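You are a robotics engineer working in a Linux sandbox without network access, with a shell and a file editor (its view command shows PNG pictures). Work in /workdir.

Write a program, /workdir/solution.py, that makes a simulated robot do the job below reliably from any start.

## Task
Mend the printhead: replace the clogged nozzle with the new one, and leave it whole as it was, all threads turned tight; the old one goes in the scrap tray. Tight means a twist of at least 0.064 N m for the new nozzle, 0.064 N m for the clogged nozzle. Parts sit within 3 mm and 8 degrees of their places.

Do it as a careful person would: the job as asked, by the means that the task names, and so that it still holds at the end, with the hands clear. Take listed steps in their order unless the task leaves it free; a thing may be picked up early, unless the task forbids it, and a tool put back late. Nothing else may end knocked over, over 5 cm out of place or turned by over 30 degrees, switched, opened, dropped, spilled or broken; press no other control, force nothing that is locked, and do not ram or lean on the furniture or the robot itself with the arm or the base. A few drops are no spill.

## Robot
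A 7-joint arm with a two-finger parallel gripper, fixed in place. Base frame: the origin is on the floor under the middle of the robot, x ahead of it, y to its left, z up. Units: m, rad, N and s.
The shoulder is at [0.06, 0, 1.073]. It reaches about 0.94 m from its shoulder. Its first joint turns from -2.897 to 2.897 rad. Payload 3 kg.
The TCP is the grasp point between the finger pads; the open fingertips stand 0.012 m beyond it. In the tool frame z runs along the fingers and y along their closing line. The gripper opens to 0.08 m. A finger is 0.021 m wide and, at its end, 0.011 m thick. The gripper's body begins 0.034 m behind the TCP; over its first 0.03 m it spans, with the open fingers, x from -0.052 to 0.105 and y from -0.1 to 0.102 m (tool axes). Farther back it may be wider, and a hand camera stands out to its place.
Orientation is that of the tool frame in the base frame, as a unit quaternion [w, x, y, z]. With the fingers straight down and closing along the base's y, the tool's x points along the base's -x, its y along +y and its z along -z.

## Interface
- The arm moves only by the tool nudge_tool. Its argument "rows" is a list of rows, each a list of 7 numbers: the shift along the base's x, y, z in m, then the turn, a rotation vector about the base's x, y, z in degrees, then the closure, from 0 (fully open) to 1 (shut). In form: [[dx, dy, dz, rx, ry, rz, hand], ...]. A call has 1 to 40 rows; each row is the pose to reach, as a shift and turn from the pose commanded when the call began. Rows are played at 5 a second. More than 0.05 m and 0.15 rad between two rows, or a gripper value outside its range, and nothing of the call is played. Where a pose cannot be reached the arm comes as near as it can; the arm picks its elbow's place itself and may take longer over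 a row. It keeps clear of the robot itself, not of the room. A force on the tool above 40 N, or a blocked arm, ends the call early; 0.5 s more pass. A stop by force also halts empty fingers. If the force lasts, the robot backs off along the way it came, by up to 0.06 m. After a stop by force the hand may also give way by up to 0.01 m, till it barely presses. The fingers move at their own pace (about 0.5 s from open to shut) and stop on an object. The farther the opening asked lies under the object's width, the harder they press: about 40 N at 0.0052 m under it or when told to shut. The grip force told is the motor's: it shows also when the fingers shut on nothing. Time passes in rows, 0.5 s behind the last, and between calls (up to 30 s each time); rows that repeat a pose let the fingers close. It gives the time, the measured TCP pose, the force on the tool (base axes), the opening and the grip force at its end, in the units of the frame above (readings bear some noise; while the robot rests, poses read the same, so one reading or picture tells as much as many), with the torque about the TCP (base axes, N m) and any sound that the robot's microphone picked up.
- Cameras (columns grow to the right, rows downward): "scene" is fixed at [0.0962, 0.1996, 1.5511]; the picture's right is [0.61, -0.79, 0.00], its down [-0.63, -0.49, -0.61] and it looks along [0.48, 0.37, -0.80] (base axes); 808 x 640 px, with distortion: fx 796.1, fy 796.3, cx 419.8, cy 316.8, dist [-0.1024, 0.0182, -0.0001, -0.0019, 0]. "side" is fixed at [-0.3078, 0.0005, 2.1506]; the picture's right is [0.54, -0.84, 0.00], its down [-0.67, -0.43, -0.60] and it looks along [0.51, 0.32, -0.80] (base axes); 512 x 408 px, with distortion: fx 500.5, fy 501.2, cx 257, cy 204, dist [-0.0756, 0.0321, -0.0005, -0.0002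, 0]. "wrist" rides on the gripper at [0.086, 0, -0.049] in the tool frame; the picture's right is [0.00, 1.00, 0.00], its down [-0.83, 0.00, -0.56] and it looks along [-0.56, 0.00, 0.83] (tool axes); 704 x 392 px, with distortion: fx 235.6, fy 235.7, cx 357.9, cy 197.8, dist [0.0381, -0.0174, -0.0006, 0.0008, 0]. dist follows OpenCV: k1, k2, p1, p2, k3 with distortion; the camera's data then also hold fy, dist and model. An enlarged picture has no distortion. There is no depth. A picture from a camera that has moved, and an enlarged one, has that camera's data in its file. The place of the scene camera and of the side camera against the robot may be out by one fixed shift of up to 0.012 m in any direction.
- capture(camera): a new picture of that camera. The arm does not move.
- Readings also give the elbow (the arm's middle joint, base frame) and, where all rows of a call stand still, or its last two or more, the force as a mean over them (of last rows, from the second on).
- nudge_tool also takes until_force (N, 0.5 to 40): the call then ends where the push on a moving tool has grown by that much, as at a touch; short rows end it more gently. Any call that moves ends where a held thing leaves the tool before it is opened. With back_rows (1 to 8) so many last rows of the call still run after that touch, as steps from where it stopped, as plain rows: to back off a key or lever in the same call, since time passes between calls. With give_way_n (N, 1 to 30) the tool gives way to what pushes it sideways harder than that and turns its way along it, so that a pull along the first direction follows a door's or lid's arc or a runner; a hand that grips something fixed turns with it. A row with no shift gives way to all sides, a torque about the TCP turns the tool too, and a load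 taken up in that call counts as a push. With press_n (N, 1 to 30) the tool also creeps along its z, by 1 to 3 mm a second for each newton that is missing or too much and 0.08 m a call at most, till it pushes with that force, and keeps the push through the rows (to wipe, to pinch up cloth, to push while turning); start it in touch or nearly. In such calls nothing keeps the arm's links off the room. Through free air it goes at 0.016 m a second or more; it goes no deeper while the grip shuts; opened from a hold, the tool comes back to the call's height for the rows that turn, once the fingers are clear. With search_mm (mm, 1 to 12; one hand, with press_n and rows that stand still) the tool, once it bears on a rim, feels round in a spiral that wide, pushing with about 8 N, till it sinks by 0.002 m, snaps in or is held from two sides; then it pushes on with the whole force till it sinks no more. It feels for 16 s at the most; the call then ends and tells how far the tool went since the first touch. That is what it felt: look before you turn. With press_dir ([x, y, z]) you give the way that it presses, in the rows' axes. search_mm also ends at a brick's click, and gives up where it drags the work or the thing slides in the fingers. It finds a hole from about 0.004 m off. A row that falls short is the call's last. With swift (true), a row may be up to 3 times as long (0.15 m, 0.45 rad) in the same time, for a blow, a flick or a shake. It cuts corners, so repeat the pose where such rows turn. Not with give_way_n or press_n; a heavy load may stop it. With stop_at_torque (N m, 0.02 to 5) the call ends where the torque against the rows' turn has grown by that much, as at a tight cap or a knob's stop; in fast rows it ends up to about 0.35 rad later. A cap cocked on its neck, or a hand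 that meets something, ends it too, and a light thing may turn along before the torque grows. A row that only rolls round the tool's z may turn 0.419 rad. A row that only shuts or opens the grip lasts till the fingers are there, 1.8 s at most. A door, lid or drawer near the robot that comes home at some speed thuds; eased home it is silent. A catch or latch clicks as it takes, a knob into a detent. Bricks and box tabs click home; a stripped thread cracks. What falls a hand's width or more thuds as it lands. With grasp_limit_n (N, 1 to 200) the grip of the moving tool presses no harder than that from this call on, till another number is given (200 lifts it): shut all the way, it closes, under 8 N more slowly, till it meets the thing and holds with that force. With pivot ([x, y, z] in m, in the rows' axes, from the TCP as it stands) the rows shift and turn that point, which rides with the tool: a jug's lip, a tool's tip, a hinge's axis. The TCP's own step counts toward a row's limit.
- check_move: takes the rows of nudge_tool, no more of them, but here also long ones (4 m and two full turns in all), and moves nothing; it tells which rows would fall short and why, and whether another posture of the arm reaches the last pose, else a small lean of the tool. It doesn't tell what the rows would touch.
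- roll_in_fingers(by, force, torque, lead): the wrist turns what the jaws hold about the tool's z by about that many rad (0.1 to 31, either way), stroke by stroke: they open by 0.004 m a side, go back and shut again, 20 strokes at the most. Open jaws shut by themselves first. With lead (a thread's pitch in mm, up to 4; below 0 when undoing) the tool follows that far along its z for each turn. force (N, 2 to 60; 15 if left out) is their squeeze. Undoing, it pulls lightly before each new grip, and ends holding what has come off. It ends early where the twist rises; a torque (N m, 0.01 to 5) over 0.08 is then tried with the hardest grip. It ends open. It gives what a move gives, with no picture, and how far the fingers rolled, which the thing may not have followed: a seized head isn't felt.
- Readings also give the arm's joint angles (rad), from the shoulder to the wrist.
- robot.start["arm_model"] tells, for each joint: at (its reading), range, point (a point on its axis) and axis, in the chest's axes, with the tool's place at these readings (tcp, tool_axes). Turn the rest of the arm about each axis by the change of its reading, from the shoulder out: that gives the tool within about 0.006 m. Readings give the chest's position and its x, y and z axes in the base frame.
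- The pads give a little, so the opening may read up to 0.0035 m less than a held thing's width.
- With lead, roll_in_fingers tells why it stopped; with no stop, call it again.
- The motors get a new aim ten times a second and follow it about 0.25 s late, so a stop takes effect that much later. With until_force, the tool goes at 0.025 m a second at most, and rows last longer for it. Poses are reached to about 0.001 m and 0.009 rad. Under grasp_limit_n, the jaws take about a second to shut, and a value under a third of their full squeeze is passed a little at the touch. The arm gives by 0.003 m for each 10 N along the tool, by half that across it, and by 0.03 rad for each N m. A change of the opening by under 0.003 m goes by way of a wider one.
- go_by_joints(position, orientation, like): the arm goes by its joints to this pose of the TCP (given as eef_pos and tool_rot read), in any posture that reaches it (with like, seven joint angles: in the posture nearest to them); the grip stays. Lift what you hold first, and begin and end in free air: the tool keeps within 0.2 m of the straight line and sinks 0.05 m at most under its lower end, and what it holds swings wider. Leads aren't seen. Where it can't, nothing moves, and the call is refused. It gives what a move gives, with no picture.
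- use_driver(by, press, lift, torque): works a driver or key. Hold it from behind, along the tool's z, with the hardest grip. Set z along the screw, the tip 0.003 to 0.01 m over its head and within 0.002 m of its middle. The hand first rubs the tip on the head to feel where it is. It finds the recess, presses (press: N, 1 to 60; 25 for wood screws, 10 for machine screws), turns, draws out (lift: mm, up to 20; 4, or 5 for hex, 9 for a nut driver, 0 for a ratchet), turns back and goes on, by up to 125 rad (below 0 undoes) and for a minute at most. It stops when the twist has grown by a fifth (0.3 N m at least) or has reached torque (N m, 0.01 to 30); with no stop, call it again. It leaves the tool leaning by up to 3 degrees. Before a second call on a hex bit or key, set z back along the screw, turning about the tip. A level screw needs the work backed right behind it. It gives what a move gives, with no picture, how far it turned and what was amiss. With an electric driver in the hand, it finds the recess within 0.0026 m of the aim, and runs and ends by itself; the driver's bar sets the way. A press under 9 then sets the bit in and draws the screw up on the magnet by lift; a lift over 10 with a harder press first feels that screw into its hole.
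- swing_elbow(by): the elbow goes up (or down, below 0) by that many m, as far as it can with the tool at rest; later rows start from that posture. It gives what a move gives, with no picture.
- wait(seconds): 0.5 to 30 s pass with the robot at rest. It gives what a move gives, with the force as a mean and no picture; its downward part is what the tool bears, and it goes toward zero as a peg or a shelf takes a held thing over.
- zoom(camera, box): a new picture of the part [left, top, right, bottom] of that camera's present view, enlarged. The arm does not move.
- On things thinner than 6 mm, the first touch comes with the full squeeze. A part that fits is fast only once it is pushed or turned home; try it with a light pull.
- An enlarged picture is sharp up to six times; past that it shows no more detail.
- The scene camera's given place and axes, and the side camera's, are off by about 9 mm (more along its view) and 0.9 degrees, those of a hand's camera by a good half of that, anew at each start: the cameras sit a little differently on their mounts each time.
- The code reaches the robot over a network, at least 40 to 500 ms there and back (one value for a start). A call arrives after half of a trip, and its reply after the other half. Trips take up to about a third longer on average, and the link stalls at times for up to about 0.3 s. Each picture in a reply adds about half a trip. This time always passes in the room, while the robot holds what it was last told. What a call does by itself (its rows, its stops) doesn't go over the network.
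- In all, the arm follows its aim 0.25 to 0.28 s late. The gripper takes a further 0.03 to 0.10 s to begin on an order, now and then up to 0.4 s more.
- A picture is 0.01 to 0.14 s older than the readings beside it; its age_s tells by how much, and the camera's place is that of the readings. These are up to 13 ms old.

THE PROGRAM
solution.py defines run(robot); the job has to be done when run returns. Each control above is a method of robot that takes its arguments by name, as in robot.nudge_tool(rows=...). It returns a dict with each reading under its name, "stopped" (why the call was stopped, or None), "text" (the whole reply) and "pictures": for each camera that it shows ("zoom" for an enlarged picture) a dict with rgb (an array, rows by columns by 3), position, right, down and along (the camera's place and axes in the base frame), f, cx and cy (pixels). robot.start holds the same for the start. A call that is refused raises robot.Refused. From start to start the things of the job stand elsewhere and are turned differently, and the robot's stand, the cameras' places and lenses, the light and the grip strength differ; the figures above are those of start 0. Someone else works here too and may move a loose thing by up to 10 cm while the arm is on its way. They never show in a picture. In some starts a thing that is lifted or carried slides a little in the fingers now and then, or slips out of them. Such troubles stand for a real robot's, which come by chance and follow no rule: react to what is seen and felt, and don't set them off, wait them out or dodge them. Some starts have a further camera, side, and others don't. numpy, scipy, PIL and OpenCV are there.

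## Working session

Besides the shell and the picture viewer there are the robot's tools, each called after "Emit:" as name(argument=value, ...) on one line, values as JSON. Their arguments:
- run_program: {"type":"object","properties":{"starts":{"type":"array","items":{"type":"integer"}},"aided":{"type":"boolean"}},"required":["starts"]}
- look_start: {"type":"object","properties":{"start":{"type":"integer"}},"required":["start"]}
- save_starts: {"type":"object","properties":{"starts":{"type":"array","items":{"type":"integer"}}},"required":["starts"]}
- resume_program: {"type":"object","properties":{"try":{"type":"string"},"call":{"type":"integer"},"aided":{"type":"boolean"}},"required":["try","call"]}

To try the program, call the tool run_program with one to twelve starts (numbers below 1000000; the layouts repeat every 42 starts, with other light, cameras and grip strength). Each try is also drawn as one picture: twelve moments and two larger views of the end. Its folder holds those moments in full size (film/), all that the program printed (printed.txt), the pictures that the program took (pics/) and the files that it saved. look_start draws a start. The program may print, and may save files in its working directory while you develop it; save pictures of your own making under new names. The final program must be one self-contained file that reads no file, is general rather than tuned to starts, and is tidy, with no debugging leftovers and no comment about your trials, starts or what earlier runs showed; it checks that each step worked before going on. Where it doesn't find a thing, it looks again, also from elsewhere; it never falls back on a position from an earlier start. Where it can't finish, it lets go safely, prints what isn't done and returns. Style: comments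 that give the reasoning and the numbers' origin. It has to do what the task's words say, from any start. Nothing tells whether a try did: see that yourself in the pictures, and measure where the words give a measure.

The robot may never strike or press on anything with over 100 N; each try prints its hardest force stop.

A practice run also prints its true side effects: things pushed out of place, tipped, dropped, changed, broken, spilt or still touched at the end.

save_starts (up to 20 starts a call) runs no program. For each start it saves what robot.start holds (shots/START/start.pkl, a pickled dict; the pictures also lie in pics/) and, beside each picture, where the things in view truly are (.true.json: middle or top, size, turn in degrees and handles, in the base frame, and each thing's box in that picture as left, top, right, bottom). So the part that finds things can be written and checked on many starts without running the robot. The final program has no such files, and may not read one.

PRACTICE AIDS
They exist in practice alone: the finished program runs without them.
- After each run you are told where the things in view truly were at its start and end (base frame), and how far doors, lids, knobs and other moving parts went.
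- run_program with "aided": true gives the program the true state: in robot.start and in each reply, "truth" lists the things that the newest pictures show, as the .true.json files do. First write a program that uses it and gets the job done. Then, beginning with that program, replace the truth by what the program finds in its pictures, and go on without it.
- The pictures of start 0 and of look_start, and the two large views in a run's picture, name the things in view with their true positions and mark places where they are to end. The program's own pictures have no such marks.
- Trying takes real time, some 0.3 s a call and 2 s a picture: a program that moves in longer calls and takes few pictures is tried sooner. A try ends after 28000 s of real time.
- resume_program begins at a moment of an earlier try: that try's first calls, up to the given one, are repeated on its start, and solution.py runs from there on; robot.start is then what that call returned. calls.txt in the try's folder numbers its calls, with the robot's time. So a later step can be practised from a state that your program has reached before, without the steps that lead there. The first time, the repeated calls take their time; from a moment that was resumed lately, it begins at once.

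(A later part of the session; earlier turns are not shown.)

```bash
cd /workdir; grep -nE "!|~" runs/040_start215/log.txt | cut -c1-220 | head -40; cat runs/040_start215/printed.txt; grep -n "met something" dev/p*.py
```

```text
13: 28    56    ! lower Setback('the hand met something on its way down')
14: 28    56   ! reach_over Setback('the hand met something on its way down')
15: 28    56  ! take_cover_off Setback('the hand met something on its way down')
31: 47    81    ~ heater cover [0.48, 0.556, 0.818] -> [0.481, 0.556, 0.87] tilt 0
38: 50    86    ~ heater cover [0.481, 0.556, 0.87] -> [0.457, 0.667, 0.814] tilt 1
43: 52    90      ~ heater cover [0.457, 0.668, 0.815] -> [0.456, 0.665, 0.76] tilt 0
54: 66   185   ~ clogged nozzle [0.48, 0.556, 0.823] -> [0.481, 0.556, 0.829] tilt 0
60: 68   188    ~ clogged nozzle [0.481, 0.556, 0.829] -> [0.48, 0.556, 0.85] tilt 0
68: 73   203   ~ clogged nozzle [0.48, 0.555, 0.849] -> [0.562, 0.502, 0.877] tilt 28
69: 74   206   ~ clogged nozzle [0.562, 0.502, 0.877] -> [0.57, 0.498, 0.816] tilt 31
74: 77   210     ~ clogged nozzle [0.569, 0.498, 0.816] -> [0.568, 0.498, 0.762] tilt 32
76: 78   211    ~ clogged nozzle [0.568, 0.498, 0.762] -> [0.574, 0.492, 0.752] tilt 90
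114:120   296    ! lower Setback('the hand met something on its way down')
115:120   296   ! pick Setback('the hand met something on its way down')
116:120   296  ! fit_new Setback('the hand met something on its way down')
117:121   297  ~ nozzle block [0.356, 0.576, 0.753] -> [0.353, 0.572, 0.753] tilt 0
142:152   355   ~ new nozzle [0.382, 0.646, 0.748] -> [0.383, 0.646, 0.798] tilt 90
148:155   364    ~ new nozzle [0.383, 0.646, 0.798] -> [0.479, 0.556, 0.863] tilt 0
151:157   366    ~ new nozzle [0.479, 0.556, 0.863] -> [0.48, 0.557, 0.843] tilt 0
152:160   370    ~ new nozzle [0.479, 0.555, 0.844] -> [0.48, 0.556, 0.827] tilt 0
154:161   371    ~ new nozzle [0.48, 0.556, 0.827] -> [0.48, 0.556, 0.824] tilt 0
195:211   545   ~ heater cover [0.455, 0.664, 0.76] -> [0.455, 0.663, 0.809] tilt 0
201:214   549    ~ heater cover [0.455, 0.664, 0.809] -> [0.48, 0.557, 0.886] tilt 0
204:216   550    ~ heater cover [0.481, 0.557, 0.886] -> [0.481, 0.557, 0.867] tilt 0
205:217   551    ~ heater cover [0.481, 0.557, 0.867] -> [0.48, 0.556, 0.863] tilt 0
206:219   554    ~ heater cover [0.481, 0.555, 0.864] -> [0.479, 0.554, 0.84] tilt 0
208:220   560    ~ heater cover [0.479, 0.554, 0.84] -> [0.48, 0.556, 0.818] tilt 0
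Trying again: the hand met something on its way down.
Trying again: the hand met something on its way down.
The printhead is mended.
dev/p4_hand.py:90:        self.blocked = []              # the poses in which the fingers met something unforeseen
dev/p4_hand.py:181:            raise Setback("the hand met something on its way down")
```

View /workdir/runs/040_start215/film.png

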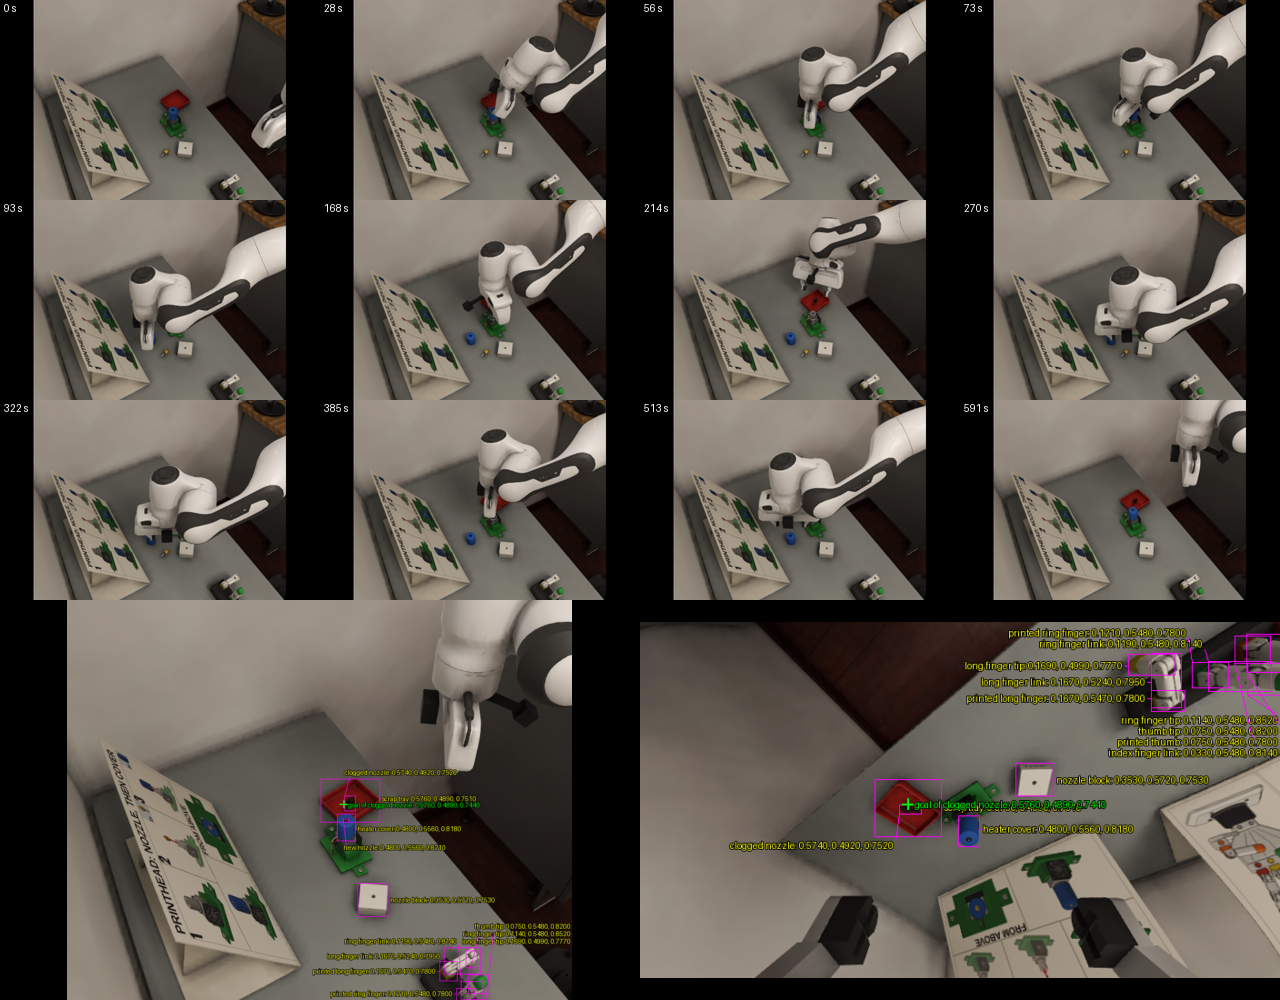

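```bash
cd /workdir; sed -n 1,34p runs/040_start215/log.txt | cut -c1-240; echo ...; sed -n 84,146p runs/040_start215/log.txt | cut -c1-240; sed -n 24,32p runs/040_start215/calls.txt | cut -c1-300
```

```text
  0     0  > find_printhead
  0     0   > survey [478.4 537.  812.9] 1.0963
  9     9   < survey [4]
  9     9   > calibrate [474.  556.  833.8] [4]
 21    40    fit cover 6 P([480.3 555.6 818. ] ax[0. 0. 1.]) 0.87
 21    40  < find_printhead True
 21    40  > take_cover_off
 21    40   > reach_over cover 0.0000
 21    40    > choose [19]
 22    40    < choose ([480.3 555.6 818. ], z[ 0.  0. -1.]x[-0.6 -0.8  0. ])
 27    54    > lower [480.3 555.6 818. ] z[ 0.  0. -1.]x[-0.6 -0.8  0. ] 0.0020
 28    56     . nudge {'until_force': 3.5} -> [0.4805, 0.5569, 0.8212] F [0.2, 0.0, 0.1] op 0.0521    |  
 28    56    ! lower Setback('the hand met something on its way down')
 28    56   ! reach_over Setback('the hand met something on its way down')
 28    56  ! take_cover_off Setback('the hand met something on its way down')
 30    59  . nudge {'until_force': 15} -> [0.4809, 0.5568, 0.8603] F [-0.3, 0.3, -0.2] op 0.0641    |  
 30    59  > take_cover_off
 30    59   > locate cover
 35    65    fit cover 2 P([480.4 555.6 818.1] ax[-0.01  -0.007  1.   ]) 0.94
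 35    65   < locate P([480.4 555.6 818.1] ax[-0.01  -0.007  1.   ])
 35    65   truth ([0.48, 0.556, 0.818], 'tilt', 0, 'yaw', 0.0)
 35    65   > reach_over cover 0.0002
 35    65    > choose [19]
 36    65    < choose ([480.3 555.6 818.1], z[ 0.  0. -1.]x[-0.92 -0.39  0.  ])
 41    71    > lower [480.3 555.6 818.1] z[ 0.  0. -1.]x[-0.92 -0.39  0.  ] 0.0020
 42    73     . nudge {'until_force': 3.5} -> [0.4805, 0.5543, 0.8174] F [-0.7, 0.7, -0.4] op 0.0519    |  
 45    75   > lift_off cover P([480.4 555.6 818.1] ax[-0.01  -0.007  1.   ])
 46    78    . nudge {'grasp_limit_n': 20} -> [0.4799, 0.5557, 0.8179] F [0.0, -0.5, -0.7] op 0.0325    |  
 46    78    > take_hold cover P([480.4 555.6 818.1] ax[-0.01  -0.007  1.   ])
 46    78    grasp P([-0.4 -0.  -0.2] ax[ 0.011 -0.001 -1.   ]) tilt 0.6 world P([480.2 555.8 818.1] ax[-0.01  -0.007  1.   ]) ([0.48, 0.556, 0.818], 'tilt', 0, 'yaw', 0.0)
 47    81    ~ heater cover [0.48, 0.556, 0.818] -> [0.481, 0.556, 0.87] tilt 0
 47    81    . nudge {} -> [0.4806, 0.5556, 0.8702] F [-0.1, -0.1, -0.4] op 0.0325   pop |  
 47    81    > regard
 48    81    grasp P([-0.4  0.  -0.2] ax[ 0.011 -0.001 -1.   ]) tilt 0.6 world P([480.9 555.7 870.4] ax[-0.01  -0.007  1.   ]) ([0.481, 0.556, 0.87], 'tilt', 0, 'yaw', 0.0)
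...
 95   246      fit clogged nozzle 3 P([578.1 487.  752.2] ax[ 0.588 -0.808  0.023]) 0.74
 95   246      fit clogged nozzle 3 P([578.1 487.  752.2] ax[ 0.589 -0.808  0.023]) 0.74
 95   246      fit clogged nozzle 3 P([577.8 487.6 752.4] ax[ 0.097 -0.297  0.95 ]) 0.38
 95   246     < inspect P([578.1 487.  752.2] ax[ 0.589 -0.808  0.023])
 95   246     truth ([0.574, 0.492, 0.752], 'tilt', 90, 'yaw', 36.0)
 95   246    < find P([578.1 487.  752.2] ax[ 0.589 -0.808  0.023])
 95   246   < locate P([578.1 487.  752.2] ax[ 0.589 -0.808  0.023])
 95   246   truth ([0.574, 0.492, 0.752], 'tilt', 90, 'yaw', 36.0)
 96   246  < scrap_old True
 96   246  > fit_new
 96   246   > locate new nozzle
 96   246    > find new nozzle
 97   249     > survey [480.3 555.6 818. ] 1.0500
103   257      J [1.707, 0.155, -0.819, 1.986, 0.134, 1.051, -0.101]
106   259     < survey [4]
106   259     > inspect new nozzle [385.1 639.9 746.2]
112   278      fit new nozzle 3 P([384.9 640.6 748.5] ax[ 0.295 -0.956 -0.   ]) 0.82
112   278      fit new nozzle 3 P([384.9 640.6 748.5] ax[ 0.295 -0.956 -0.   ]) 0.82
112   278      fit new nozzle 3 P([384.8 640.  748.1] ax[-0.404  0.533  0.743]) 0.3
112   278     < inspect P([384.9 640.6 748.5] ax[ 0.295 -0.956 -0.   ])
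112   278     truth ([0.383, 0.646, 0.748], 'tilt', 90, 'yaw', -163.0)
112   278    < find P([384.9 640.6 748.5] ax[ 0.295 -0.956 -0.   ])
112   278   < locate P([384.9 640.6 748.5] ax[ 0.295 -0.956 -0.   ])
112   278   truth ([0.383, 0.646, 0.748], 'tilt', 90, 'yaw', -163.0)
112   278   > pick new nozzle P([384.9 640.6 748.5] ax[ 0.295 -0.956 -0.   ])
112   278    > choose _ 0.0334
113   278    < choose ([384.3 641.2 754.6], z[ 0.13 -0.12 -0.98]x[ 0.72 -0.67  0.17])
118   292    fit new nozzle 1 P([384.6 640.6 748.5] ax[ 0.295 -0.956 -0.   ]) 0.89
119   294    > lower [384.3 641.2 754.6] z[ 0.13 -0.12 -0.98]x[ 0.72 -0.67  0.17] 0.0030
120   296     . nudge {'until_force': 3.5} -> [0.3846, 0.6411, 0.7622] F [-0.3, -0.1, 1.5] op 0.0485    | stopped in row 6: the force on the tool changed by as much a 
120   296    ! lower Setback('the hand met something on its way down')
120   296   ! pick Setback('the hand met something on its way down')
120   296  ! fit_new Setback('the hand met something on its way down')
121   297  ~ nozzle block [0.356, 0.576, 0.753] -> [0.353, 0.572, 0.753] tilt 0
122   299  . nudge {'until_force': 15} -> [0.3835, 0.641, 0.8012] F [-0.1, -0.3, 0.8] op 0.0607    |  
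122   299  > fit_new
122   299   > locate new nozzle
122   299    > find new nozzle
123   300     > survey [384.9 640.6 748.5] 1.0500
132   310     < survey [4]
132   310     > inspect new nozzle [384.7 637.7 748.4]
138   330      fit new nozzle 3 P([384.8 640.5 748.6] ax[ 0.295 -0.956  0.002]) 0.81
138   330      fit new nozzle 3 P([384.8 640.5 748.6] ax[ 0.296 -0.955  0.003]) 0.81
138   330      fit new nozzle 3 P([384.6 640.1 748.3] ax[-0.407  0.551  0.729]) 0.31
138   330     < inspect P([384.8 640.5 748.6] ax[ 0.295 -0.956  0.002])
138   330     truth ([0.383, 0.646, 0.748], 'tilt', 90, 'yaw', -163.0)
138   330    < find P([384.8 640.5 748.6] ax[ 0.295 -0.956  0.002])
138   330   < locate P([384.8 640.5 748.6] ax[ 0.295 -0.956  0.002])
138   330   truth ([0.383, 0.646, 0.748], 'tilt', 90, 'yaw', -163.0)
138   330   > pick new nozzle P([384.8 640.5 748.6] ax[ 0.295 -0.956  0.002])
138   330    > choose _ 0.0334
139   330    < choose ([385.2 639.3 755.3], z[-0.08  0.25 -0.97]x[ 0.28 -0.92 -0.26])
145   344    fit new nozzle 1 P([384.8 640.7 748.6] ax[ 0.295 -0.956  0.002]) 0.88
146   347    > lower [385.2 639.3 755.3] z[-0.08  0.25 -0.97]x[ 0.28 -0.92 -0.26] 0.0030
147   349     . nudge {'until_force': 3.5} -> [0.3857, 0.6385, 0.755] F [0.7, 0.5, 0.8] op 0.0336    |  
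151   353    . nudge {'grasp_limit_n': 25} -> [0.3846, 0.6387, 0.7557] F [0.5, 0.6, 0.4] op 0.0145    |  
151   353    > take_hold new nozzle P([384.8 640.5 748.6] ax[ 0.295 -0.956  0.002])
151   353    grasp P([ 0.3 -0.   7.3] ax[ 0.963 -0.001 -0.268]) tilt 74.5 world P([384.1 640.3 748.6] ax[ 0.295 -0.956  0.002]) ([0.382, 0.646, 0.748], 'tilt', 90, 'yaw', -163.0)
152   355   ~ new nozzle [0.382, 0.646, 0.748] -> [0.383, 0.646, 0.798] tilt 90
152   355   > regard
153   355   grasp P([0.3 0.  7.3] ax[ 0.963 -0.001 -0.268]) tilt 74.5 world P([384.9 640.1 799.3] ax[ 0.295 -0.956  0.002]) ([0.383, 0.646, 0.798], 'tilt', 90, 'yaw', -163.0)
153   355   > mount
153   355    > choose [24]
24 51.5 s nudge_tool
25 52.3 s nudge_tool
26 53.0 s nudge_tool
27 53.8 s nudge_tool
28 55.8 s nudge_tool
29 56.8 s nudge_tool
30 59.0 s nudge_tool
31 60.1 s nudge_tool
32 61.6 s nudge_tool
```

```bash
cd /workdir; cat dev/p4_hand.py
```

```text
# ------------------------------------------------------------------------------------ looking and handling

SPARE_OPENING = 0.018  # 9 mm beside a thing for each finger
MAP_ERROR = 0.005      # the scatter of a survey's points
SURVEY_HEIGHT = 0.31   # above the table: the fingertips pass 0.03 m over the cards


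class HandCamera:
    def __init__(self, robot, arm):
        self.robot, self.arm, self.lens = robot, arm, Lens()
        self.first, self.first_pose = View(robot.start["pictures"]["wrist"], self.lens), arm.pose
        self.offset = self.first.given_rot.inv().apply(self.first.given_p - arm.p)

    def view(self, picture):
        fingers = [self.arm.p + self.arm.rot.apply(part) for part in finger_parts(self.arm.opening)]
        view = View(picture, self.lens, fingers)
        # The place that comes with a picture is up to 0.7 mm out; the TCP's reading is steadier.
        view.given_p = self.arm.p + view.given_rot.apply(self.offset)
        return view

    def wide(self):
        return self.view(self.robot.capture(camera="wrist")["pictures"]["wrist"])

    def close_up(self, point, half):
        """An enlarged picture that shows `half` m to each side of a point."""
        point = Pose(point).seen_from(*self.arm.pose).carried_by(*self.first_pose).p
        size = self.first.size
        extent = size / 2 * np.clip(2 * half * self.first.f / self.first.depth(point) / size[1], 1 / 6, 1)
        middle = np.clip(self.first.project(point), extent, size - extent)
        box = [int(n) for n in (*(middle - extent), *(middle + extent))]
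        return self.view(self.robot.zoom(camera="wrist", box=box)["pictures"]["zoom"])

    def eye(self, p, rot):
        return Pose(self.first.pose()[0]).seen_from(*self.first_pose).carried_by(p, rot).p


def closed_end(pose, views):
    """Above 0 if the cover's axis points to its closed end. Only that end has a dark hole of radius 4.5 mm with
    brighter blue all round it. The hole is sought 3 mm either way along the axis, to allow for the pose's error."""
    votes = 0.0
    for view in views:
        for end in (1, -1):
            facing = end * pose.axis @ unit(view.pose()[0] - pose.p - end * COVER.top * pose.axis)
            if facing > 0.15:
                circles = rings(product(end * COVER.top + np.arange(-0.003, 0.003, 0.0003), (0.002, 0.008)))
                blue = np.log(sample(view.rgb[..., 2], view.project(pose.place(circles)).reshape(-1, 60, 2)) + 8)
                contrast = (np.percentile(blue[1::2], 10, axis=1) - np.median(blue[::2], axis=1)).max()
                votes += end * facing * np.clip(contrast - 0.2, -0.2, 0.4)
    return votes


def identify(shape, point, views):
    """The pose of a thing near a point, however it lies, and the share of its outline that was found."""
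    near = [(count, p) for p, count in sightings(shape, views) if np.linalg.norm(p - point) < 0.04]
    if near:
        point = max(near, key=lambda sighting: sighting[0] - 20 * np.linalg.norm(sighting[1] - point))[1]
    # Seen from above, a nozzle's outline is the same either way up; but it can't stand on its tip.
    lowest = -1 if shape is COVER else -0.45
    tries = {90: 1, 45: 8, 15: 16, 0: 24, -15: 16, -45: 8, -90: 1}  # so many headings at each elevation
    axes = [flat(2 * np.pi * k / n) * np.cos(np.radians(e)) + np.sin(np.radians(e)) * UP
            for e, n in tries.items() for k in range(n)]
    guesses = sorted((Pose(point - shape.middle * axis, turn_between(UP, axis)) for axis in axes if axis[2] >= lowest),
                     key=lambda pose: -sum(overlap(shape, pose, view) for view in views))
    fits = []
    for guess in guesses:
        if len(fits) < 3 and all(angle_between(guess.axis, tried.axis) > 0.6 for tried, _, _ in fits):
            basis = shifts_along(np.eye(3), 0.01) + turns_about(across(guess.axis), 0.4)
            fits.append((guess, *fit(shape, guess, views, basis)))
    pose, share = max((result[1:] for result in fits), key=lambda result: result[1] * (result[0].axis[2] >= lowest))
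    if shape is COVER and closed_end(pose, views) < 0:
        turned = Pose(pose.p, turn_between(UP, -pose.axis))
        return fit(shape, turned, views, shifts_along(np.eye(3), 0.01) + turns_about(across(pose.axis), 0.4), 0.003)
    return pose, share


class Hand:
    """Finds, picks up and sets down loose things without touching anything else."""

    def __init__(self, robot):
        self.arm = Arm(robot)
        self.camera = HandCamera(robot, self.arm)
        self.room = None
        self.held = self.grasp = None  # the shape in the fingers and its pose in the tool frame
        self.down = 0.0                # where "down" was in the tool frame when that pose was measured
        self.misses = 0                # how often the held thing has failed to go where it should
        self.last = {}                 # each shape's last known pose
        self.held_as = {}              # and its turn in the tool frame when it was let go
        self.blocked = []              # the poses in which the fingers met something unforeseen
        self.margin = MAP_ERROR

    # ---- moving

    def room_for(self, points):
        return min(self.room.gap(points), points[:, 2].min() - self.room.table)

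    def clearance(self, p, rot):
        """The room that the hand's body has to spare in a pose."""
        return self.room_for(p + rot.apply(HAND)) - self.margin

    def forearm_fits(self, way, last):
        """Whether the forearm is clear in so many last poses of a way from here. Its touch would not be felt,
        so it keeps off by more than half the spacing of its points."""
        wrists = list(self.arm.links.wrists(self.arm.joints, way))[-last:]
        return all(self.room_for(centre + FOREARM @ axes) > 0.012 for centre, axes in wrists)

    def load(self, p, rot):
        """The fingers and what they hold, as points."""
        points = [finger_points(self.arm.opening)] + ([self.grasp.place(self.held.body)] if self.held else [])
        return p + rot.apply(np.vstack(points))

    def strain(self, p, rot):
        """A pose's cost for much roll and for little reach or room to spare; infinite if there is none."""
        roll, reach = roll_and_lean(p, rot)[0], spare_reach(p, rot)
        gap = self.clearance(p, rot) if ROLLS[0] < roll < ROLLS[1] and reach > 0.002 else -1
        return np.inf if gap < 0 else 0.02 * abs(roll) + 5 * max(0, 0.012 - reach) + 30 * max(0, 0.012 - gap)

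    def choose(self, options, opening=None):
        """The best of some (cost, p, rot) that the arm can reach. The fingers, if their opening is given, feel
        their way, so a lack of room for them is only a cost."""
        ranked, p = [], self.room.middle
        for cost, p, rot in options:
            cost += self.strain(p, rot)
            if cost == np.inf:
                continue
            if opening:
                finger_gap = self.room.gap(p + rot.apply(finger_points(opening)))
                cost += 60 * max(0, 0.007 - finger_gap) + (2 if finger_gap == 0 else 0)
            cost += 3 * sum(np.linalg.norm(p - q) < 0.01 and (rot * r.inv()).magnitude() < 0.3 for q, r in self.blocked)
            ranked.append((cost, p, rot))
        poses = (pose for _, *pose in sorted(ranked, key=lambda option: option[0]))
        for pose in islice((pose for pose in poses if self.forearm_fits(line(self.arm.pose, pose), 1)), 25):
            if self.arm.can_reach(*pose):
                return pose
        raise NoRoom(p)

    def feel(self):
        """Notices an empty grip. A nozzle that has slid to its tip still keeps the fingers 7 mm apart."""
        if self.held and not 0.003 < self.arm.opening < width_of(self.held, self.grasp) + 0.006:
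            lost, self.held = self.held, None
            self.last[lost] = self.grasp.carried_by(*self.arm.pose)
            raise Setback(f"the {lost.name} is not in the fingers")

    def play(self, poses, **options):
        if self.arm.play(poses, **options):
            return self.feel()
        reason = self.arm.stopped
        self.arm.stay(3)  # fingers that have lost their load need this long to shut
        self.feel()
        raise Setback(f"the arm was stopped: {reason}")

    def travel(self, p, rot, rest=0):
        """Up, across and down. A thing that slips shouldn't fall far or be flung, so it is carried no higher than
        is needed, at 0.06 m a second. Rows of rest let the arm come to a standstill for a picture."""
        start, goal = self.arm.pose, (p, rot)
        for height in np.arange(min(start[0][2], p[2]), self.room.table + 0.34, 0.012):
            first, last = (within_reach(q + max(0, height - q[2]) * UP, r) for q, r in (start, goal))
            way = line(first, last, 0.012 if self.held else 0.03)
            if all(self.passes(*pose) for pose in [first] + line(first, last, 0.015)) \
                    and self.forearm_fits(line(start, first) + way, len(way)):
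                break
        # A repeated row lets the arm, which follows 0.25 s late, finish rising before it goes across.
        rise = line(start, first, 0.015) + [first] if first[0][2] > start[0][2] + 0.002 else []
        sink = [last] + line(last, goal, 0.012) if np.linalg.norm(last[0] - p) > 0.001 else []
        self.play(rise + way + sink + [goal] * rest)

    def passes(self, p, rot):
        """Things moved since the last survey are up to 0.041 m tall, so nothing travels lower than 0.05 m."""
        load = self.load(p, rot)
        return load[:, 2].min() > self.room.table + 0.05 and self.room.gap(load) > 0.01 \
            and self.clearance(p, rot) > 0.008

    def lower(self, p, rot, slack, force=3.5):
        """Goes down till it touches something (the force's noise is 0.5 N), which may be `slack` before the end."""
        self.arm.move(p, rot, step=0.005, until_force=force)
        self.feel()
        if self.arm.p[2] - p[2] > slack:
            self.blocked.append((p, rot))
            self.misses += 1
            raise Setback("the hand met something on its way down")

    def rise(self, height):
        self.play(line(self.arm.pose, within_reach(self.arm.p + height * UP, self.arm.rot), 0.008))

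    # ---- looking

    def survey(self, place, height):
        """Four pictures a few cm apart, from high up on the robot's side of a place."""
        out, side = flat(bearing(place)), flat(bearing(place) + np.pi / 2)
        middle = np.append((SHOULDER + np.clip(apart(place, SHOULDER) - 0.16, 0.35, 0.68) * out)[:2], height)
        rot, views = tool_rolled(middle, 0), []
        if self.room:
            self.arm.straighten()
            self.travel(middle, rot)
        else:
            above = np.append(self.arm.p[:2], max(height, self.arm.p[2])), self.arm.rot
            self.play(line(self.arm.pose, above) + line(above, (middle, rot)))
        for offset in (0 * out, 0.05 * side, 0.04 * out, -0.05 * side):
            self.play(line(self.arm.pose, (middle + offset, rot)) + [(middle + offset, rot)] * 2)
            views.append(self.camera.wide())
        return views

    def map(self, place):
        views = self.survey(place, self.room.table + SURVEY_HEIGHT)
        self.room.update(views)
        return views

    def look_around(self, point, count=3, half=0.04):
        """Close-ups of a point from different sides, none of them hidden by what stands around."""
        options = []
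        for roll in np.radians(np.arange(-90, 151, 30)):
            rot = tool_rolled(point, roll)
            for back in np.arange(0, 0.13, 0.02):
                p = point - back * flat(bearing(point))
                p, _ = within_reach(np.append(p[:2], max(point[2] + 0.055, self.room.table + 0.115) + back / 3), rot)
                if self.passes(p, rot):
                    eye = self.camera.eye(p, rot)
                    sight = point + unit(eye - point) * np.arange(0.035, 0.12, 0.005)[:, None]
                    ahead = rot.inv().apply(point - eye)
                    if -0.1 < -ahead[0] / ahead[2] < 1.3:  # between the picture's top and the fingers
                        options.append((roll, p, rot, unit(eye - point), min(self.room.gap(sight), 0.012)))
                        break
        if len(options) < 2:
            raise NoRoom(point)

        def worth(chosen):
            spread = min(angle_between(a[3], b[3]) for a, b in combinations(chosen, 2))
            return min(spread, 0.6) + sum(30 * o[4] - 0.02 * abs(o[0]) for o in chosen)

        chosen, views = max(combinations(options, min(count, len(options))), key=worth), []
        now = roll_and_lean(*self.arm.pose)[0]
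        for _, p, rot, _, _ in chosen if abs(chosen[0][0] - now) < abs(chosen[-1][0] - now) else chosen[::-1]:
            self.travel(p, rot, rest=3)
            views.append(self.camera.close_up(point, half))
        return views

    def inspect(self, shape, point):
        """The thing's exact pose, if it is at that point."""
        views = self.look_around(point)
        pose, share = identify(shape, point, views)
        if share < 0.45:  # the right thing gives 0.6 or more, a wrong pose 0.3
            return None
        # Within 4 degrees, which is the error, it stands upright.
        return self.remember(shape, Pose(pose.p) if pose.axis[2] > 0.997 else pose)

    def remember(self, shape, pose):
        """A thing's turn about its own axis can't be seen, so the one last known is kept."""
        if shape in self.last:
            pose = Pose(pose.p, turn_between(self.last[shape].axis, pose.axis) * self.last[shape].rot)
        self.last[shape] = pose
        return pose

    def find(self, shape):
        """Surveys the place where the thing was last, then the places around, and inspects what has its colour."""
        last = self.last[shape].p if shape in self.last else self.room.middle
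        out, side = flat(bearing(last)), flat(bearing(last) + np.pi / 2)
        self.arm.open_to(FULL_OPENING)
        outcome = GiveUp(f"the {shape.name} can't be found")
        for offset in (0 * out, 0.15 * side, -0.15 * side, 0.13 * out, -0.13 * out):
            spots = [p for p, _ in sightings(shape, self.map(last + offset))
                     if -0.008 < p[2] - self.room.table < 0.125 and apart(p, self.room.middle) < 0.45]
            # Pictures on a card are told by their height above the table.
            spots = [p for p in spots if p[2] - self.room.table < 0.05 or apart(p, self.room.middle) < 0.04]
            for spot in sorted(spots, key=lambda p: apart(p, last))[:3]:
                try:
                    pose = self.inspect(shape, spot)
                except NoRoom as no_room:  # worth another attempt, if the thing is nowhere else
                    pose, outcome = None, no_room
                if pose:
                    return pose
        raise outcome

    def regard(self):
        """Measures how the thing sits in the fingers: its weight may have slid it down or tipped it."""
        shape, grasp, tool = self.held, self.grasp, self.arm.pose
        x, y, z = self.arm.rot.apply(np.eye(3))
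        view = self.camera.close_up(grasp.carried_by(*tool).p + 0.005 * z, 0.04)
        # If the hand has leant since the last look, "down" has had all the directions between.
        sweep = wrap(self.down - down_in(self.arm.rot))
        self.down = down_in(self.arm.rot)
        headings = self.down + np.linspace(0, sweep, 1 + int(abs(sweep) / 0.3))

        def changed(slide, tip, heading):
            shift = slide * np.array([np.sin(heading), 0, np.cos(heading)])
            return Pose(grasp.p + shift, Rotation.from_rotvec(tip * Y) * grasp.rot)

        def worth(change):
            # Seen from one side, shade alone lets a wrong pose gain up to 0.05. So a change has to gain more
            # than that, and more again if it isn't a plain slide. Smaller ones are left to the sense of touch.
            (slide, tip, _), pose = change, changed(*change)
            doubt = 0.05 * (bool(slide or tip) + bool(tip)) + abs(slide) + 0.05 * abs(tip)
            doubt += pinched(shape, pose) < self.arm.opening - 0.003  # the fingers would have shut farther
            return overlap(shape, pose.carried_by(*tool), view, around=0.02) - doubt

        change = max(product(np.arange(-4, 15) * 0.002, np.arange(-4, 5) * 0.25, headings), key=worth)
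        self.grasp = changed(*change)
        if any(change[:2]):  # a clean outline tells it more finely
            basis = shifts_along([x, z], 0.004) + shifts_along([y], 0.001) + turns_about([y], 0.2)
            pose, share = fit(shape, self.grasp.carried_by(*tool), [view], basis, 0.002)
            if share > 0.6:
                self.grasp = centred(pose.seen_from(*tool))

    # ---- handling

    def grasps(self, shape, pose):
        """Grasps with the closing line level. The cost is the angle between axis and fingers, by which the hand
        will have to lean over the printhead. Grasps that are too steep for that, or askew because something
        stands in the hand's way, only serve to lay the thing down better; the less upside down, the better."""
        upright = abs(pose.axis[2]) > 0.99
        # An upright thing is best held as it was before; then it can go back turned as it was.
        heading = (pose.rot * self.held_as.get(shape, pose.rot).inv()).apply(X) if upright else pose.axis
        for turn in np.radians(np.arange(-180, 180, 15)):
            yaw = np.arctan2(heading[1], heading[0]) + turn
            liking = 0.2 * abs(turn) if upright and shape is COVER else 0
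            for pitch in np.radians(np.arange(-40, 41, 10 if upright else 5)):
                rot = tool_down(yaw, pitch)
                axis = rot.inv().apply(pose.axis)
                p = pose.p - shape.hold * rot.apply(UP)
                p[2] += max(0, self.room.table + 0.001 - (p + rot.apply(finger_points(0)))[:, 2].min())
                if (pose.p - p) @ rot.apply(UP) < 0.0095:  # still on the pads
                    cost = abs(tilt_of(axis)) if can_mount(axis) else 3 + 0.2 * abs(pitch) + 3 * max(axis[2], 0)
                    yield liking + cost + 3 * abs(axis[1]), p, rot

    def pick(self, shape, pose):
        self.room.erase(pose.place(shape.body))
        p, rot = self.choose(self.grasps(shape, pose), 2 * shape.radius + SPARE_OPENING)
        opening = width_of(shape, pose.seen_from(p, rot)) + SPARE_OPENING
        tips = (p + rot.apply(finger_points(opening)))[:, 2].min()
        above = within_reach(p + (pose.place(shape.body)[:, 2].max() + 0.012 - tips) * UP, rot)
        self.arm.open_to(FULL_OPENING)
        self.room.add(pose.place(shape.body))
        self.travel(*above)
        self.room.erase(pose.place(shape.body))
        self.arm.settle(*above)
        # A last look, since someone may have moved it meanwhile.
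        seen, share = fit(shape, pose, [self.camera.close_up(pose.p, 0.035)], shifts_along([X, Y], 0.003), 0.004)
        if share < 0.3 or apart(seen.p, pose.p) > 0.002:
            raise Setback(f"the {shape.name} is no longer where it was seen")
        self.arm.open_to(opening)
        self.lower(p, rot, 0.003)
        if not self.arm.stopped:
            self.arm.settle(p, rot)
        self.arm.grip(shape.force)
        self.take_hold(shape, pose)

    def take_hold(self, shape, pose):
        self.held, self.grasp = shape, centred(pose.seen_from(*self.arm.pose))
        self.down, self.misses = down_in(self.arm.rot), 0
        self.feel()

    def let_go(self):
        shape, self.held = self.held, None
        self.last[shape], self.held_as[shape] = self.grasp.carried_by(*self.arm.pose), self.grasp.rot
        self.arm.open_to(width_of(shape, self.grasp) + SPARE_OPENING)

    def placing(self, foot, rot):
        """The TCP's place that puts the held thing's lowest point on `foot`, or its middle over it if it is level."""
        body = rot.apply(self.grasp.place(self.held.body))
        lowest = min(body[:, 2].min(), rot.apply(finger_points(self.arm.opening))[:, 2].min() - 0.001)
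        base = body[body[:, 2] < body[:, 2].min() + 0.004].mean(axis=0)
        return foot - np.append(base[:2], lowest)

    def hover(self, options):
        """Goes above the best of some (cost, foot, rot) at which to set the held thing down, and gives these two."""
        p, rot = self.choose([(cost, self.placing(foot, rot), rot) for cost, foot, rot in options],
                             2 * self.held.radius + SPARE_OPENING)
        foot = p - self.placing(np.zeros(3), rot)
        self.travel(*within_reach(p + 0.055 * UP, rot))
        self.regard()
        return foot, rot

    def set_down(self, foot, rot):
        """An early touch is taken for an obstacle; but with each miss it is likelier that the thing sticks out."""
        shape = self.held
        self.lower(self.placing(foot, rot) - 0.004 * UP, rot, 0.011 + 0.015 * self.misses, force=2.5)
        self.let_go()
        self.rise(0.05)
        self.room.add(self.last[shape].place(shape.body))

    def bare_spots(self):
        """The best few places on the table, each with its cost: near the printhead, with room for the fingers,
        in easy reach, and so far from the edges that a thing that falls over doesn't roll off."""
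        plane = self.room.plane(self.room.table)[::3, ::3].reshape(-1, 3)
        free, distance = self.room.free[::3, ::3].ravel(), apart(plane, self.room.middle)
        cost = 1.5 * distance - 15 * np.minimum(free, 0.07) + 10 * np.maximum(apart(plane, SHOULDER) - 0.78, 0)
        cost += 6 * np.maximum(0.13 - self.room.inland()[::3, ::3].ravel(), 0)
        spots = []
        for i in np.argsort(cost):
            if free[i] > 0.025 and distance[i] < 0.22 \
                    and all(apart(plane[i], p) > 0.04 for p, _ in spots + self.blocked):
                spots.append((plane[i], cost[i]))
        return spots[:6]

    def awkwardness(self, spot, axis):
        """The cost of laying a thing down with this axis. It should be level, with its tip toward the robot, and
        let the hand lean by 15 degrees, which is how a lying thing is picked up for mounting."""
        regrasp = spot + 0.015 * UP, tool_down(np.arctan2(axis[1], axis[0]), -0.26)
        return 2 * abs(axis[2]) + 0.5 * axis @ flat(bearing(spot)) + min(2 * self.strain(*regrasp), 1.2)

    def park(self):
        """Puts the held thing on bare table: upright if it can stand, else lying."""
        options, stands = [], self.held is COVER and abs(tilt_of(self.grasp.axis)) < 0.6
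        for spot, cost in self.bare_spots():
            for yaw in np.radians(np.arange(0, 360, 20)):
                for pitch in [tilt_of(self.grasp.axis)] if stands else np.radians(np.arange(-40, 51, 10)):
                    rot = tool_down(yaw, pitch)
                    awkward = 0 if stands else self.awkwardness(spot, rot.apply(self.grasp.axis))
                    options.append((cost + awkward, spot, rot))
        foot, rot = self.hover(options)
        if stands:  # makes up for a slide on the way
            rot = turn_between(rot.apply(self.grasp.axis), UP) * rot
        self.set_down(foot, rot)


def centred(grasp):
    """A thing's pose in the tool frame, once the fingers have pushed it to their middle."""
    return Pose(grasp.p * [1, 0, 1], grasp.rot)


def width_of(shape, grasp):
    """A held thing's whole width along the closing line."""
    return 2 * np.abs(grasp.place(shape.body)[:, 1]).max()


def pinched(shape, grasp):
    """The width of that part of it which lies between the pads."""
    x, y, z = np.abs(grasp.place(shape.body)).T
    return 2 * y[np.maximum(x, z) < FINGERTIP].max(initial=0)


def down_in(rot):
    """The angle of "down" from the fingers' line; above 0 toward the camera."""
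    x, _, z = rot.inv().apply(-UP)
    return np.arctan2(x, z)


def tilt_of(axis):
    """The angle of a held thing's axis (in the tool frame) from the fingers' line; above 0 toward the camera."""
    return np.arctan2(axis[0], -axis[2])


def can_mount(axis):
    """Over the printhead the hand has room to lean by 75 degrees with the camera on top, by 35 with it below."""
    return -0.62 < tilt_of(axis) < 1.32 and abs(axis[1]) < 0.15
```

```bash
cd /workdir; cat dev/p1_arm.py
```

```text
"""Replaces a printhead's clogged nozzle: cover off, old nozzle into the tray, new nozzle in, cover on.

Everything is measured with the hand's camera, which is first calibrated on the bolted printhead. Each step
is a loop that looks, acts and looks again, so a thing that was moved or has slipped is simply sought anew.
Units are m, rad and N. The parts' sizes were measured on the parts; no place in the room is assumed.
"""
from itertools import combinations, islice, product

import cv2
import numpy as np
from scipy import ndimage
from scipy.optimize import least_squares
from scipy.spatial import cKDTree
from scipy.spatial.transform import Rotation

X, Y, UP = np.eye(3)

# The arm, from the task's text and robot.start["arm_model"]: the wrist's centre lies 0.207 m behind the
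# TCP and 0.088 m beside the tool's axis, and comes no farther from the shoulder than 0.719 m.
SHOULDER = np.array([0.06, 0.0, 1.073])
WRIST_BACK, WRIST_ASIDE, STRETCH = 0.207, 0.088, 0.719
ROLLS = (-1.8, 3.35)  # the last joint's range, less 0.3 rad at each end
FULL_OPENING = 0.08
FINGERTIP = 0.012


class Setback(Exception):
    """A move didn't end as planned; its step looks again and starts over."""


class NoRoom(Setback):
    """The map leaves the hand no room at a place. It may be out of date there."""

    def __init__(self, place):
        super().__init__("the hand has no room there")
        self.place = place


class GiveUp(Exception):
    """A step can't be finished; the text says why."""


# ---------------------------------------------------------------------------------------------- geometry

def unit(v):
    return np.asarray(v, float) / np.linalg.norm(v)


def flat(angle):
    return np.array([np.cos(angle), np.sin(angle), 0.0])


def apart(p, q):
    """The distance as seen from above."""
    return np.linalg.norm((np.asarray(p) - q)[..., :2], axis=-1)


def angle_between(a, b):
    return np.arctan2(np.linalg.norm(np.cross(a, b)), a @ b)


def bearing(p):
    """The direction in which the shoulder sees a point."""
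    return np.arctan2(p[1] - SHOULDER[1], p[0] - SHOULDER[0])


def wrap(angle):
    return (angle + np.pi) % (2 * np.pi) - np.pi


def across(axis):
    """Two unit vectors at right angles to the axis and to each other."""
    u = unit(np.cross(axis, X if abs(axis[0]) < 0.8 else Y))
    return u, np.cross(axis, u)


def turn_between(a, b):
    """The smallest rotation that takes the direction a to the direction b."""
    axis = np.cross(a, b)
    return Rotation.from_rotvec(angle_between(a, b) * (unit(axis) if np.linalg.norm(axis) > 1e-9 else across(a)[0]))


def tool_down(yaw, pitch=0.0):
    """Fingers down with the camera on the side `yaw`, then tipped about the closing line (above 0: camera up)."""
    x = flat(yaw)
    return Rotation.from_matrix(np.column_stack([x, np.cross(-UP, x), -UP])) * Rotation.from_rotvec(pitch * Y)


def roll_and_lean(p, rot):
    """Splits a tool pose into its roll and its lean. The roll is 0 with the camera on the robot's side. It is
    about minus the last joint's angle, so it is wrapped about the middle of that joint's range."""
    lean = turn_between(-UP, rot.apply(UP))
    x = (lean.inv() * rot).apply(X)
    middle = np.mean(ROLLS)
    return wrap(np.arctan2(x[1], x[0]) - bearing(p) - np.pi - middle) + middle, lean.as_rotvec()


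def tool_rolled(p, roll, lean=0.0):
    """The reverse, with the wrist leaning toward the robot."""
    return Rotation.from_rotvec(lean * flat(bearing(p) - np.pi / 2)) * tool_down(bearing(p) + np.pi + roll)


def spare_reach(p, rot):
    """How far the arm is from full stretch in this pose."""
    z = rot.apply(UP)
    d = p - WRIST_BACK * z - SHOULDER
    along = d @ z
    return STRETCH - np.hypot(along, np.linalg.norm(d - along * z) - WRIST_ASIDE)


def within_reach(p, rot):
    """The pose, drawn toward the robot as far as is needed."""
    return p - flat(bearing(p)) * 1.15 * max(0.0, 0.003 - spare_reach(p, rot)), rot


def line(start, end, step=0.03):
    """Poses along a straight line; the roll goes the way that keeps the last joint inside its range."""
    (roll0, lean0), (roll1, lean1) = roll_and_lean(*start), roll_and_lean(*end)
    yaw = bearing(start[0]) + np.pi + roll0
    swing = wrap(bearing(end[0]) - bearing(start[0])) + roll1 - roll0
    turn = abs(swing) + np.linalg.norm(lean1 - lean0)
    count = int(np.ceil(max(np.linalg.norm(end[0] - start[0]) / step, turn / 0.13, 1)))  # a row may turn 0.15 rad
    return [(start[0] + t * (end[0] - start[0]),
             Rotation.from_rotvec(lean0 + t * (lean1 - lean0)) * tool_down(yaw + t * swing))
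            for t in np.arange(1, count + 1) / count]


class Pose:
    """Where a round thing is. Its axis points to its closed end or tip."""

    def __init__(self, p, rot=None):
        self.p, self.rot = np.array(p, float), Rotation.identity() if rot is None else rot
        self.axis = self.rot.apply(UP)

    def place(self, points):
        return self.p + self.rot.apply(points)

    def seen_from(self, p, rot):
        return Pose(rot.inv().apply(self.p - p), rot.inv() * self.rot)

    def carried_by(self, p, rot):
        return Pose(p + rot.apply(self.p), rot * self.rot)


# --------------------------------------------------------------------------------------------------- arm

class Links:
    """Foresees the arm's posture. The arm follows its rows by the smallest steps of its joints; so does this."""

    def __init__(self, start):
        model, chest = start["arm_model"], np.array(start["chest axes"])
        self.at = np.array(model["at"])
        self.points = start["chest position"] + np.vstack([model["point"], model["tcp"]]) @ chest
        self.axes = np.vstack([model["axis"], model["tool_axes"]]) @ chest

    def placed(self, joints):
        """The seven joints' points and then the TCP; the joints' axes and then the tool's three."""
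        points, axes = self.points.copy(), self.axes.copy()
        for i in reversed(range(7)):
            turn = cv2.Rodrigues(axes[i] * (joints[i] - self.at[i]))[0].T
            points[i + 1:] = points[i] + (points[i + 1:] - points[i]) @ turn
            axes[i + 1:] = axes[i + 1:] @ turn
        return points, axes

    def wrists(self, joints, poses):
        """For each pose of a way: the wrist's centre, and the axes of the fifth and sixth joints with their normal."""
        points, axes = self.placed(joints)
        for p, rot in poses:
            jacobian = np.vstack([np.cross(axes[:7], points[7] - points[:7]).T, axes[:7].T])
            miss = np.append(p - points[7], cv2.Rodrigues(rot.as_matrix() @ axes[7:])[0])
            joints = joints + jacobian.T @ np.linalg.solve(jacobian @ jacobian.T + 0.0005 * np.eye(6), miss)
            points, axes = self.placed(joints)
            yield points[4], np.array([axes[4], axes[5], np.cross(axes[4], axes[5])])


class Arm:
    """Moves to poses in the base frame. Rows are counted from the measured pose, so each move also makes up
    for what the one before fell short by."""

    def __init__(self, robot):
        self.robot, self.links = robot, Links(robot.start)
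        self.closure = 0.0
        self.take(robot.start)

    def take(self, reply):
        self.p = np.array(reply["eef_pos"], float)
        w, x, y, z = reply["tool_rot"]
        self.rot = Rotation.from_quat([x, y, z, w])
        self.opening, self.joints = reply["opening"], reply["joint angles"]
        self.stopped = reply.get("stopped") or reply.get("out of reach, approached as far as the arm can")
        return reply

    @property
    def pose(self):
        return self.p, self.rot

    def rows(self, poses, origin):
        rows, before = [], np.zeros(3)
        for p, rot in poses:
            turn = (rot * origin[1].inv()).as_rotvec(degrees=True)
            if turn @ before < -90 ** 2:  # past a half turn, a rotation vector flips
                turn -= 360 * unit(turn)
            rows.append([*map(float, p - origin[0]), *map(float, turn), self.closure])
            before = turn
        return rows

    def can_reach(self, p, rot):
        """Asks about the last part of the way too: a steep lean can run a wrist joint into its end."""
        above = within_reach(p + 0.05 * UP, rot)
        poses = line(self.pose, above)[::-3][::-1] + [(p, rot)]
        return not self.robot.check_move(rows=self.rows(poses, self.pose)).get("would fall short")

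    def play(self, poses, **options):
        """Plays poses as rows; tells whether all of them were played."""
        origin = self.pose
        while poses:
            part, poses = poses[:40], poses[40:]
            self.take(self.robot.nudge_tool(rows=self.rows(part, origin), **options))
            if self.stopped:
                return False
            origin = part[-1]
        return True

    def move(self, p, rot=None, step=0.03, **options):
        return self.play(line(self.pose, (p, self.rot if rot is None else rot), step), **options)

    def stay(self, rows, **options):
        return self.play([self.pose] * rows, **options)

    def settle(self, p, rot):
        """Long moves end 1 or 2 mm off, short ones within 0.4 mm."""
        for _ in range(3):
            if np.linalg.norm(self.p - p) < 0.0004 and (self.rot * rot.inv()).magnitude() < 0.007:
                break
            if not self.move(p, rot):
                break

    def open_to(self, width):
        self.closure = float(np.clip(1 - width / FULL_OPENING, 0, 1))
        self.stay(2)

    def grip(self, force):
        self.closure = 1.0
        self.stay(3, grasp_limit_n=force)

    def roll(self, **how):
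        reply = self.take(self.robot.roll_in_fingers(**how))
        self.closure = float(np.clip(1 - self.opening / FULL_OPENING, 0, 1))
        return reply

    def unwind(self):
        """The wrist's strokes can leave the last joint at its end and the elbow out to one side."""
        roll = wrap(roll_and_lean(*self.pose)[0] + self.joints[6]) - self.joints[6]
        back = np.clip(roll, ROLLS[0] + 0.6, ROLLS[1] - 0.6) - roll
        steps = int(np.ceil(abs(back) / 0.13))
        if not ROLLS[0] < roll < ROLLS[1]:
            self.play([(self.p, Rotation.from_rotvec(back * (k + 1) / steps * UP) * self.rot) for k in range(steps)])
        if abs(self.joints[2]) > 0.5:  # the third joint reads 0 with the elbow on top
            self.take(self.robot.swing_elbow(by=0.4))

    def straighten(self):
        """The elbow can also wander right round, till the first joint runs into its end. The way back, by the
        joints, may dip by 0.05 m, so it is taken near the robot and 0.15 m above the cards."""
        if abs(self.joints[2]) > 0.8:
            p = SHOULDER + 0.42 * flat(bearing(self.p)) + 0.09 * UP
            self.move(*within_reach(np.append(self.p[:2], p[2]), self.rot))
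            self.move(p)
            x, y, z, w = tool_rolled(p, 0).as_quat().tolist()
            elbow_on_top = [float(bearing(p)), -0.44, 0, 2.3, 0, 1.29, 0]
            self.take(self.robot.go_by_joints(position=p.tolist(), orientation=[w, x, y, z], like=elbow_on_top))
```

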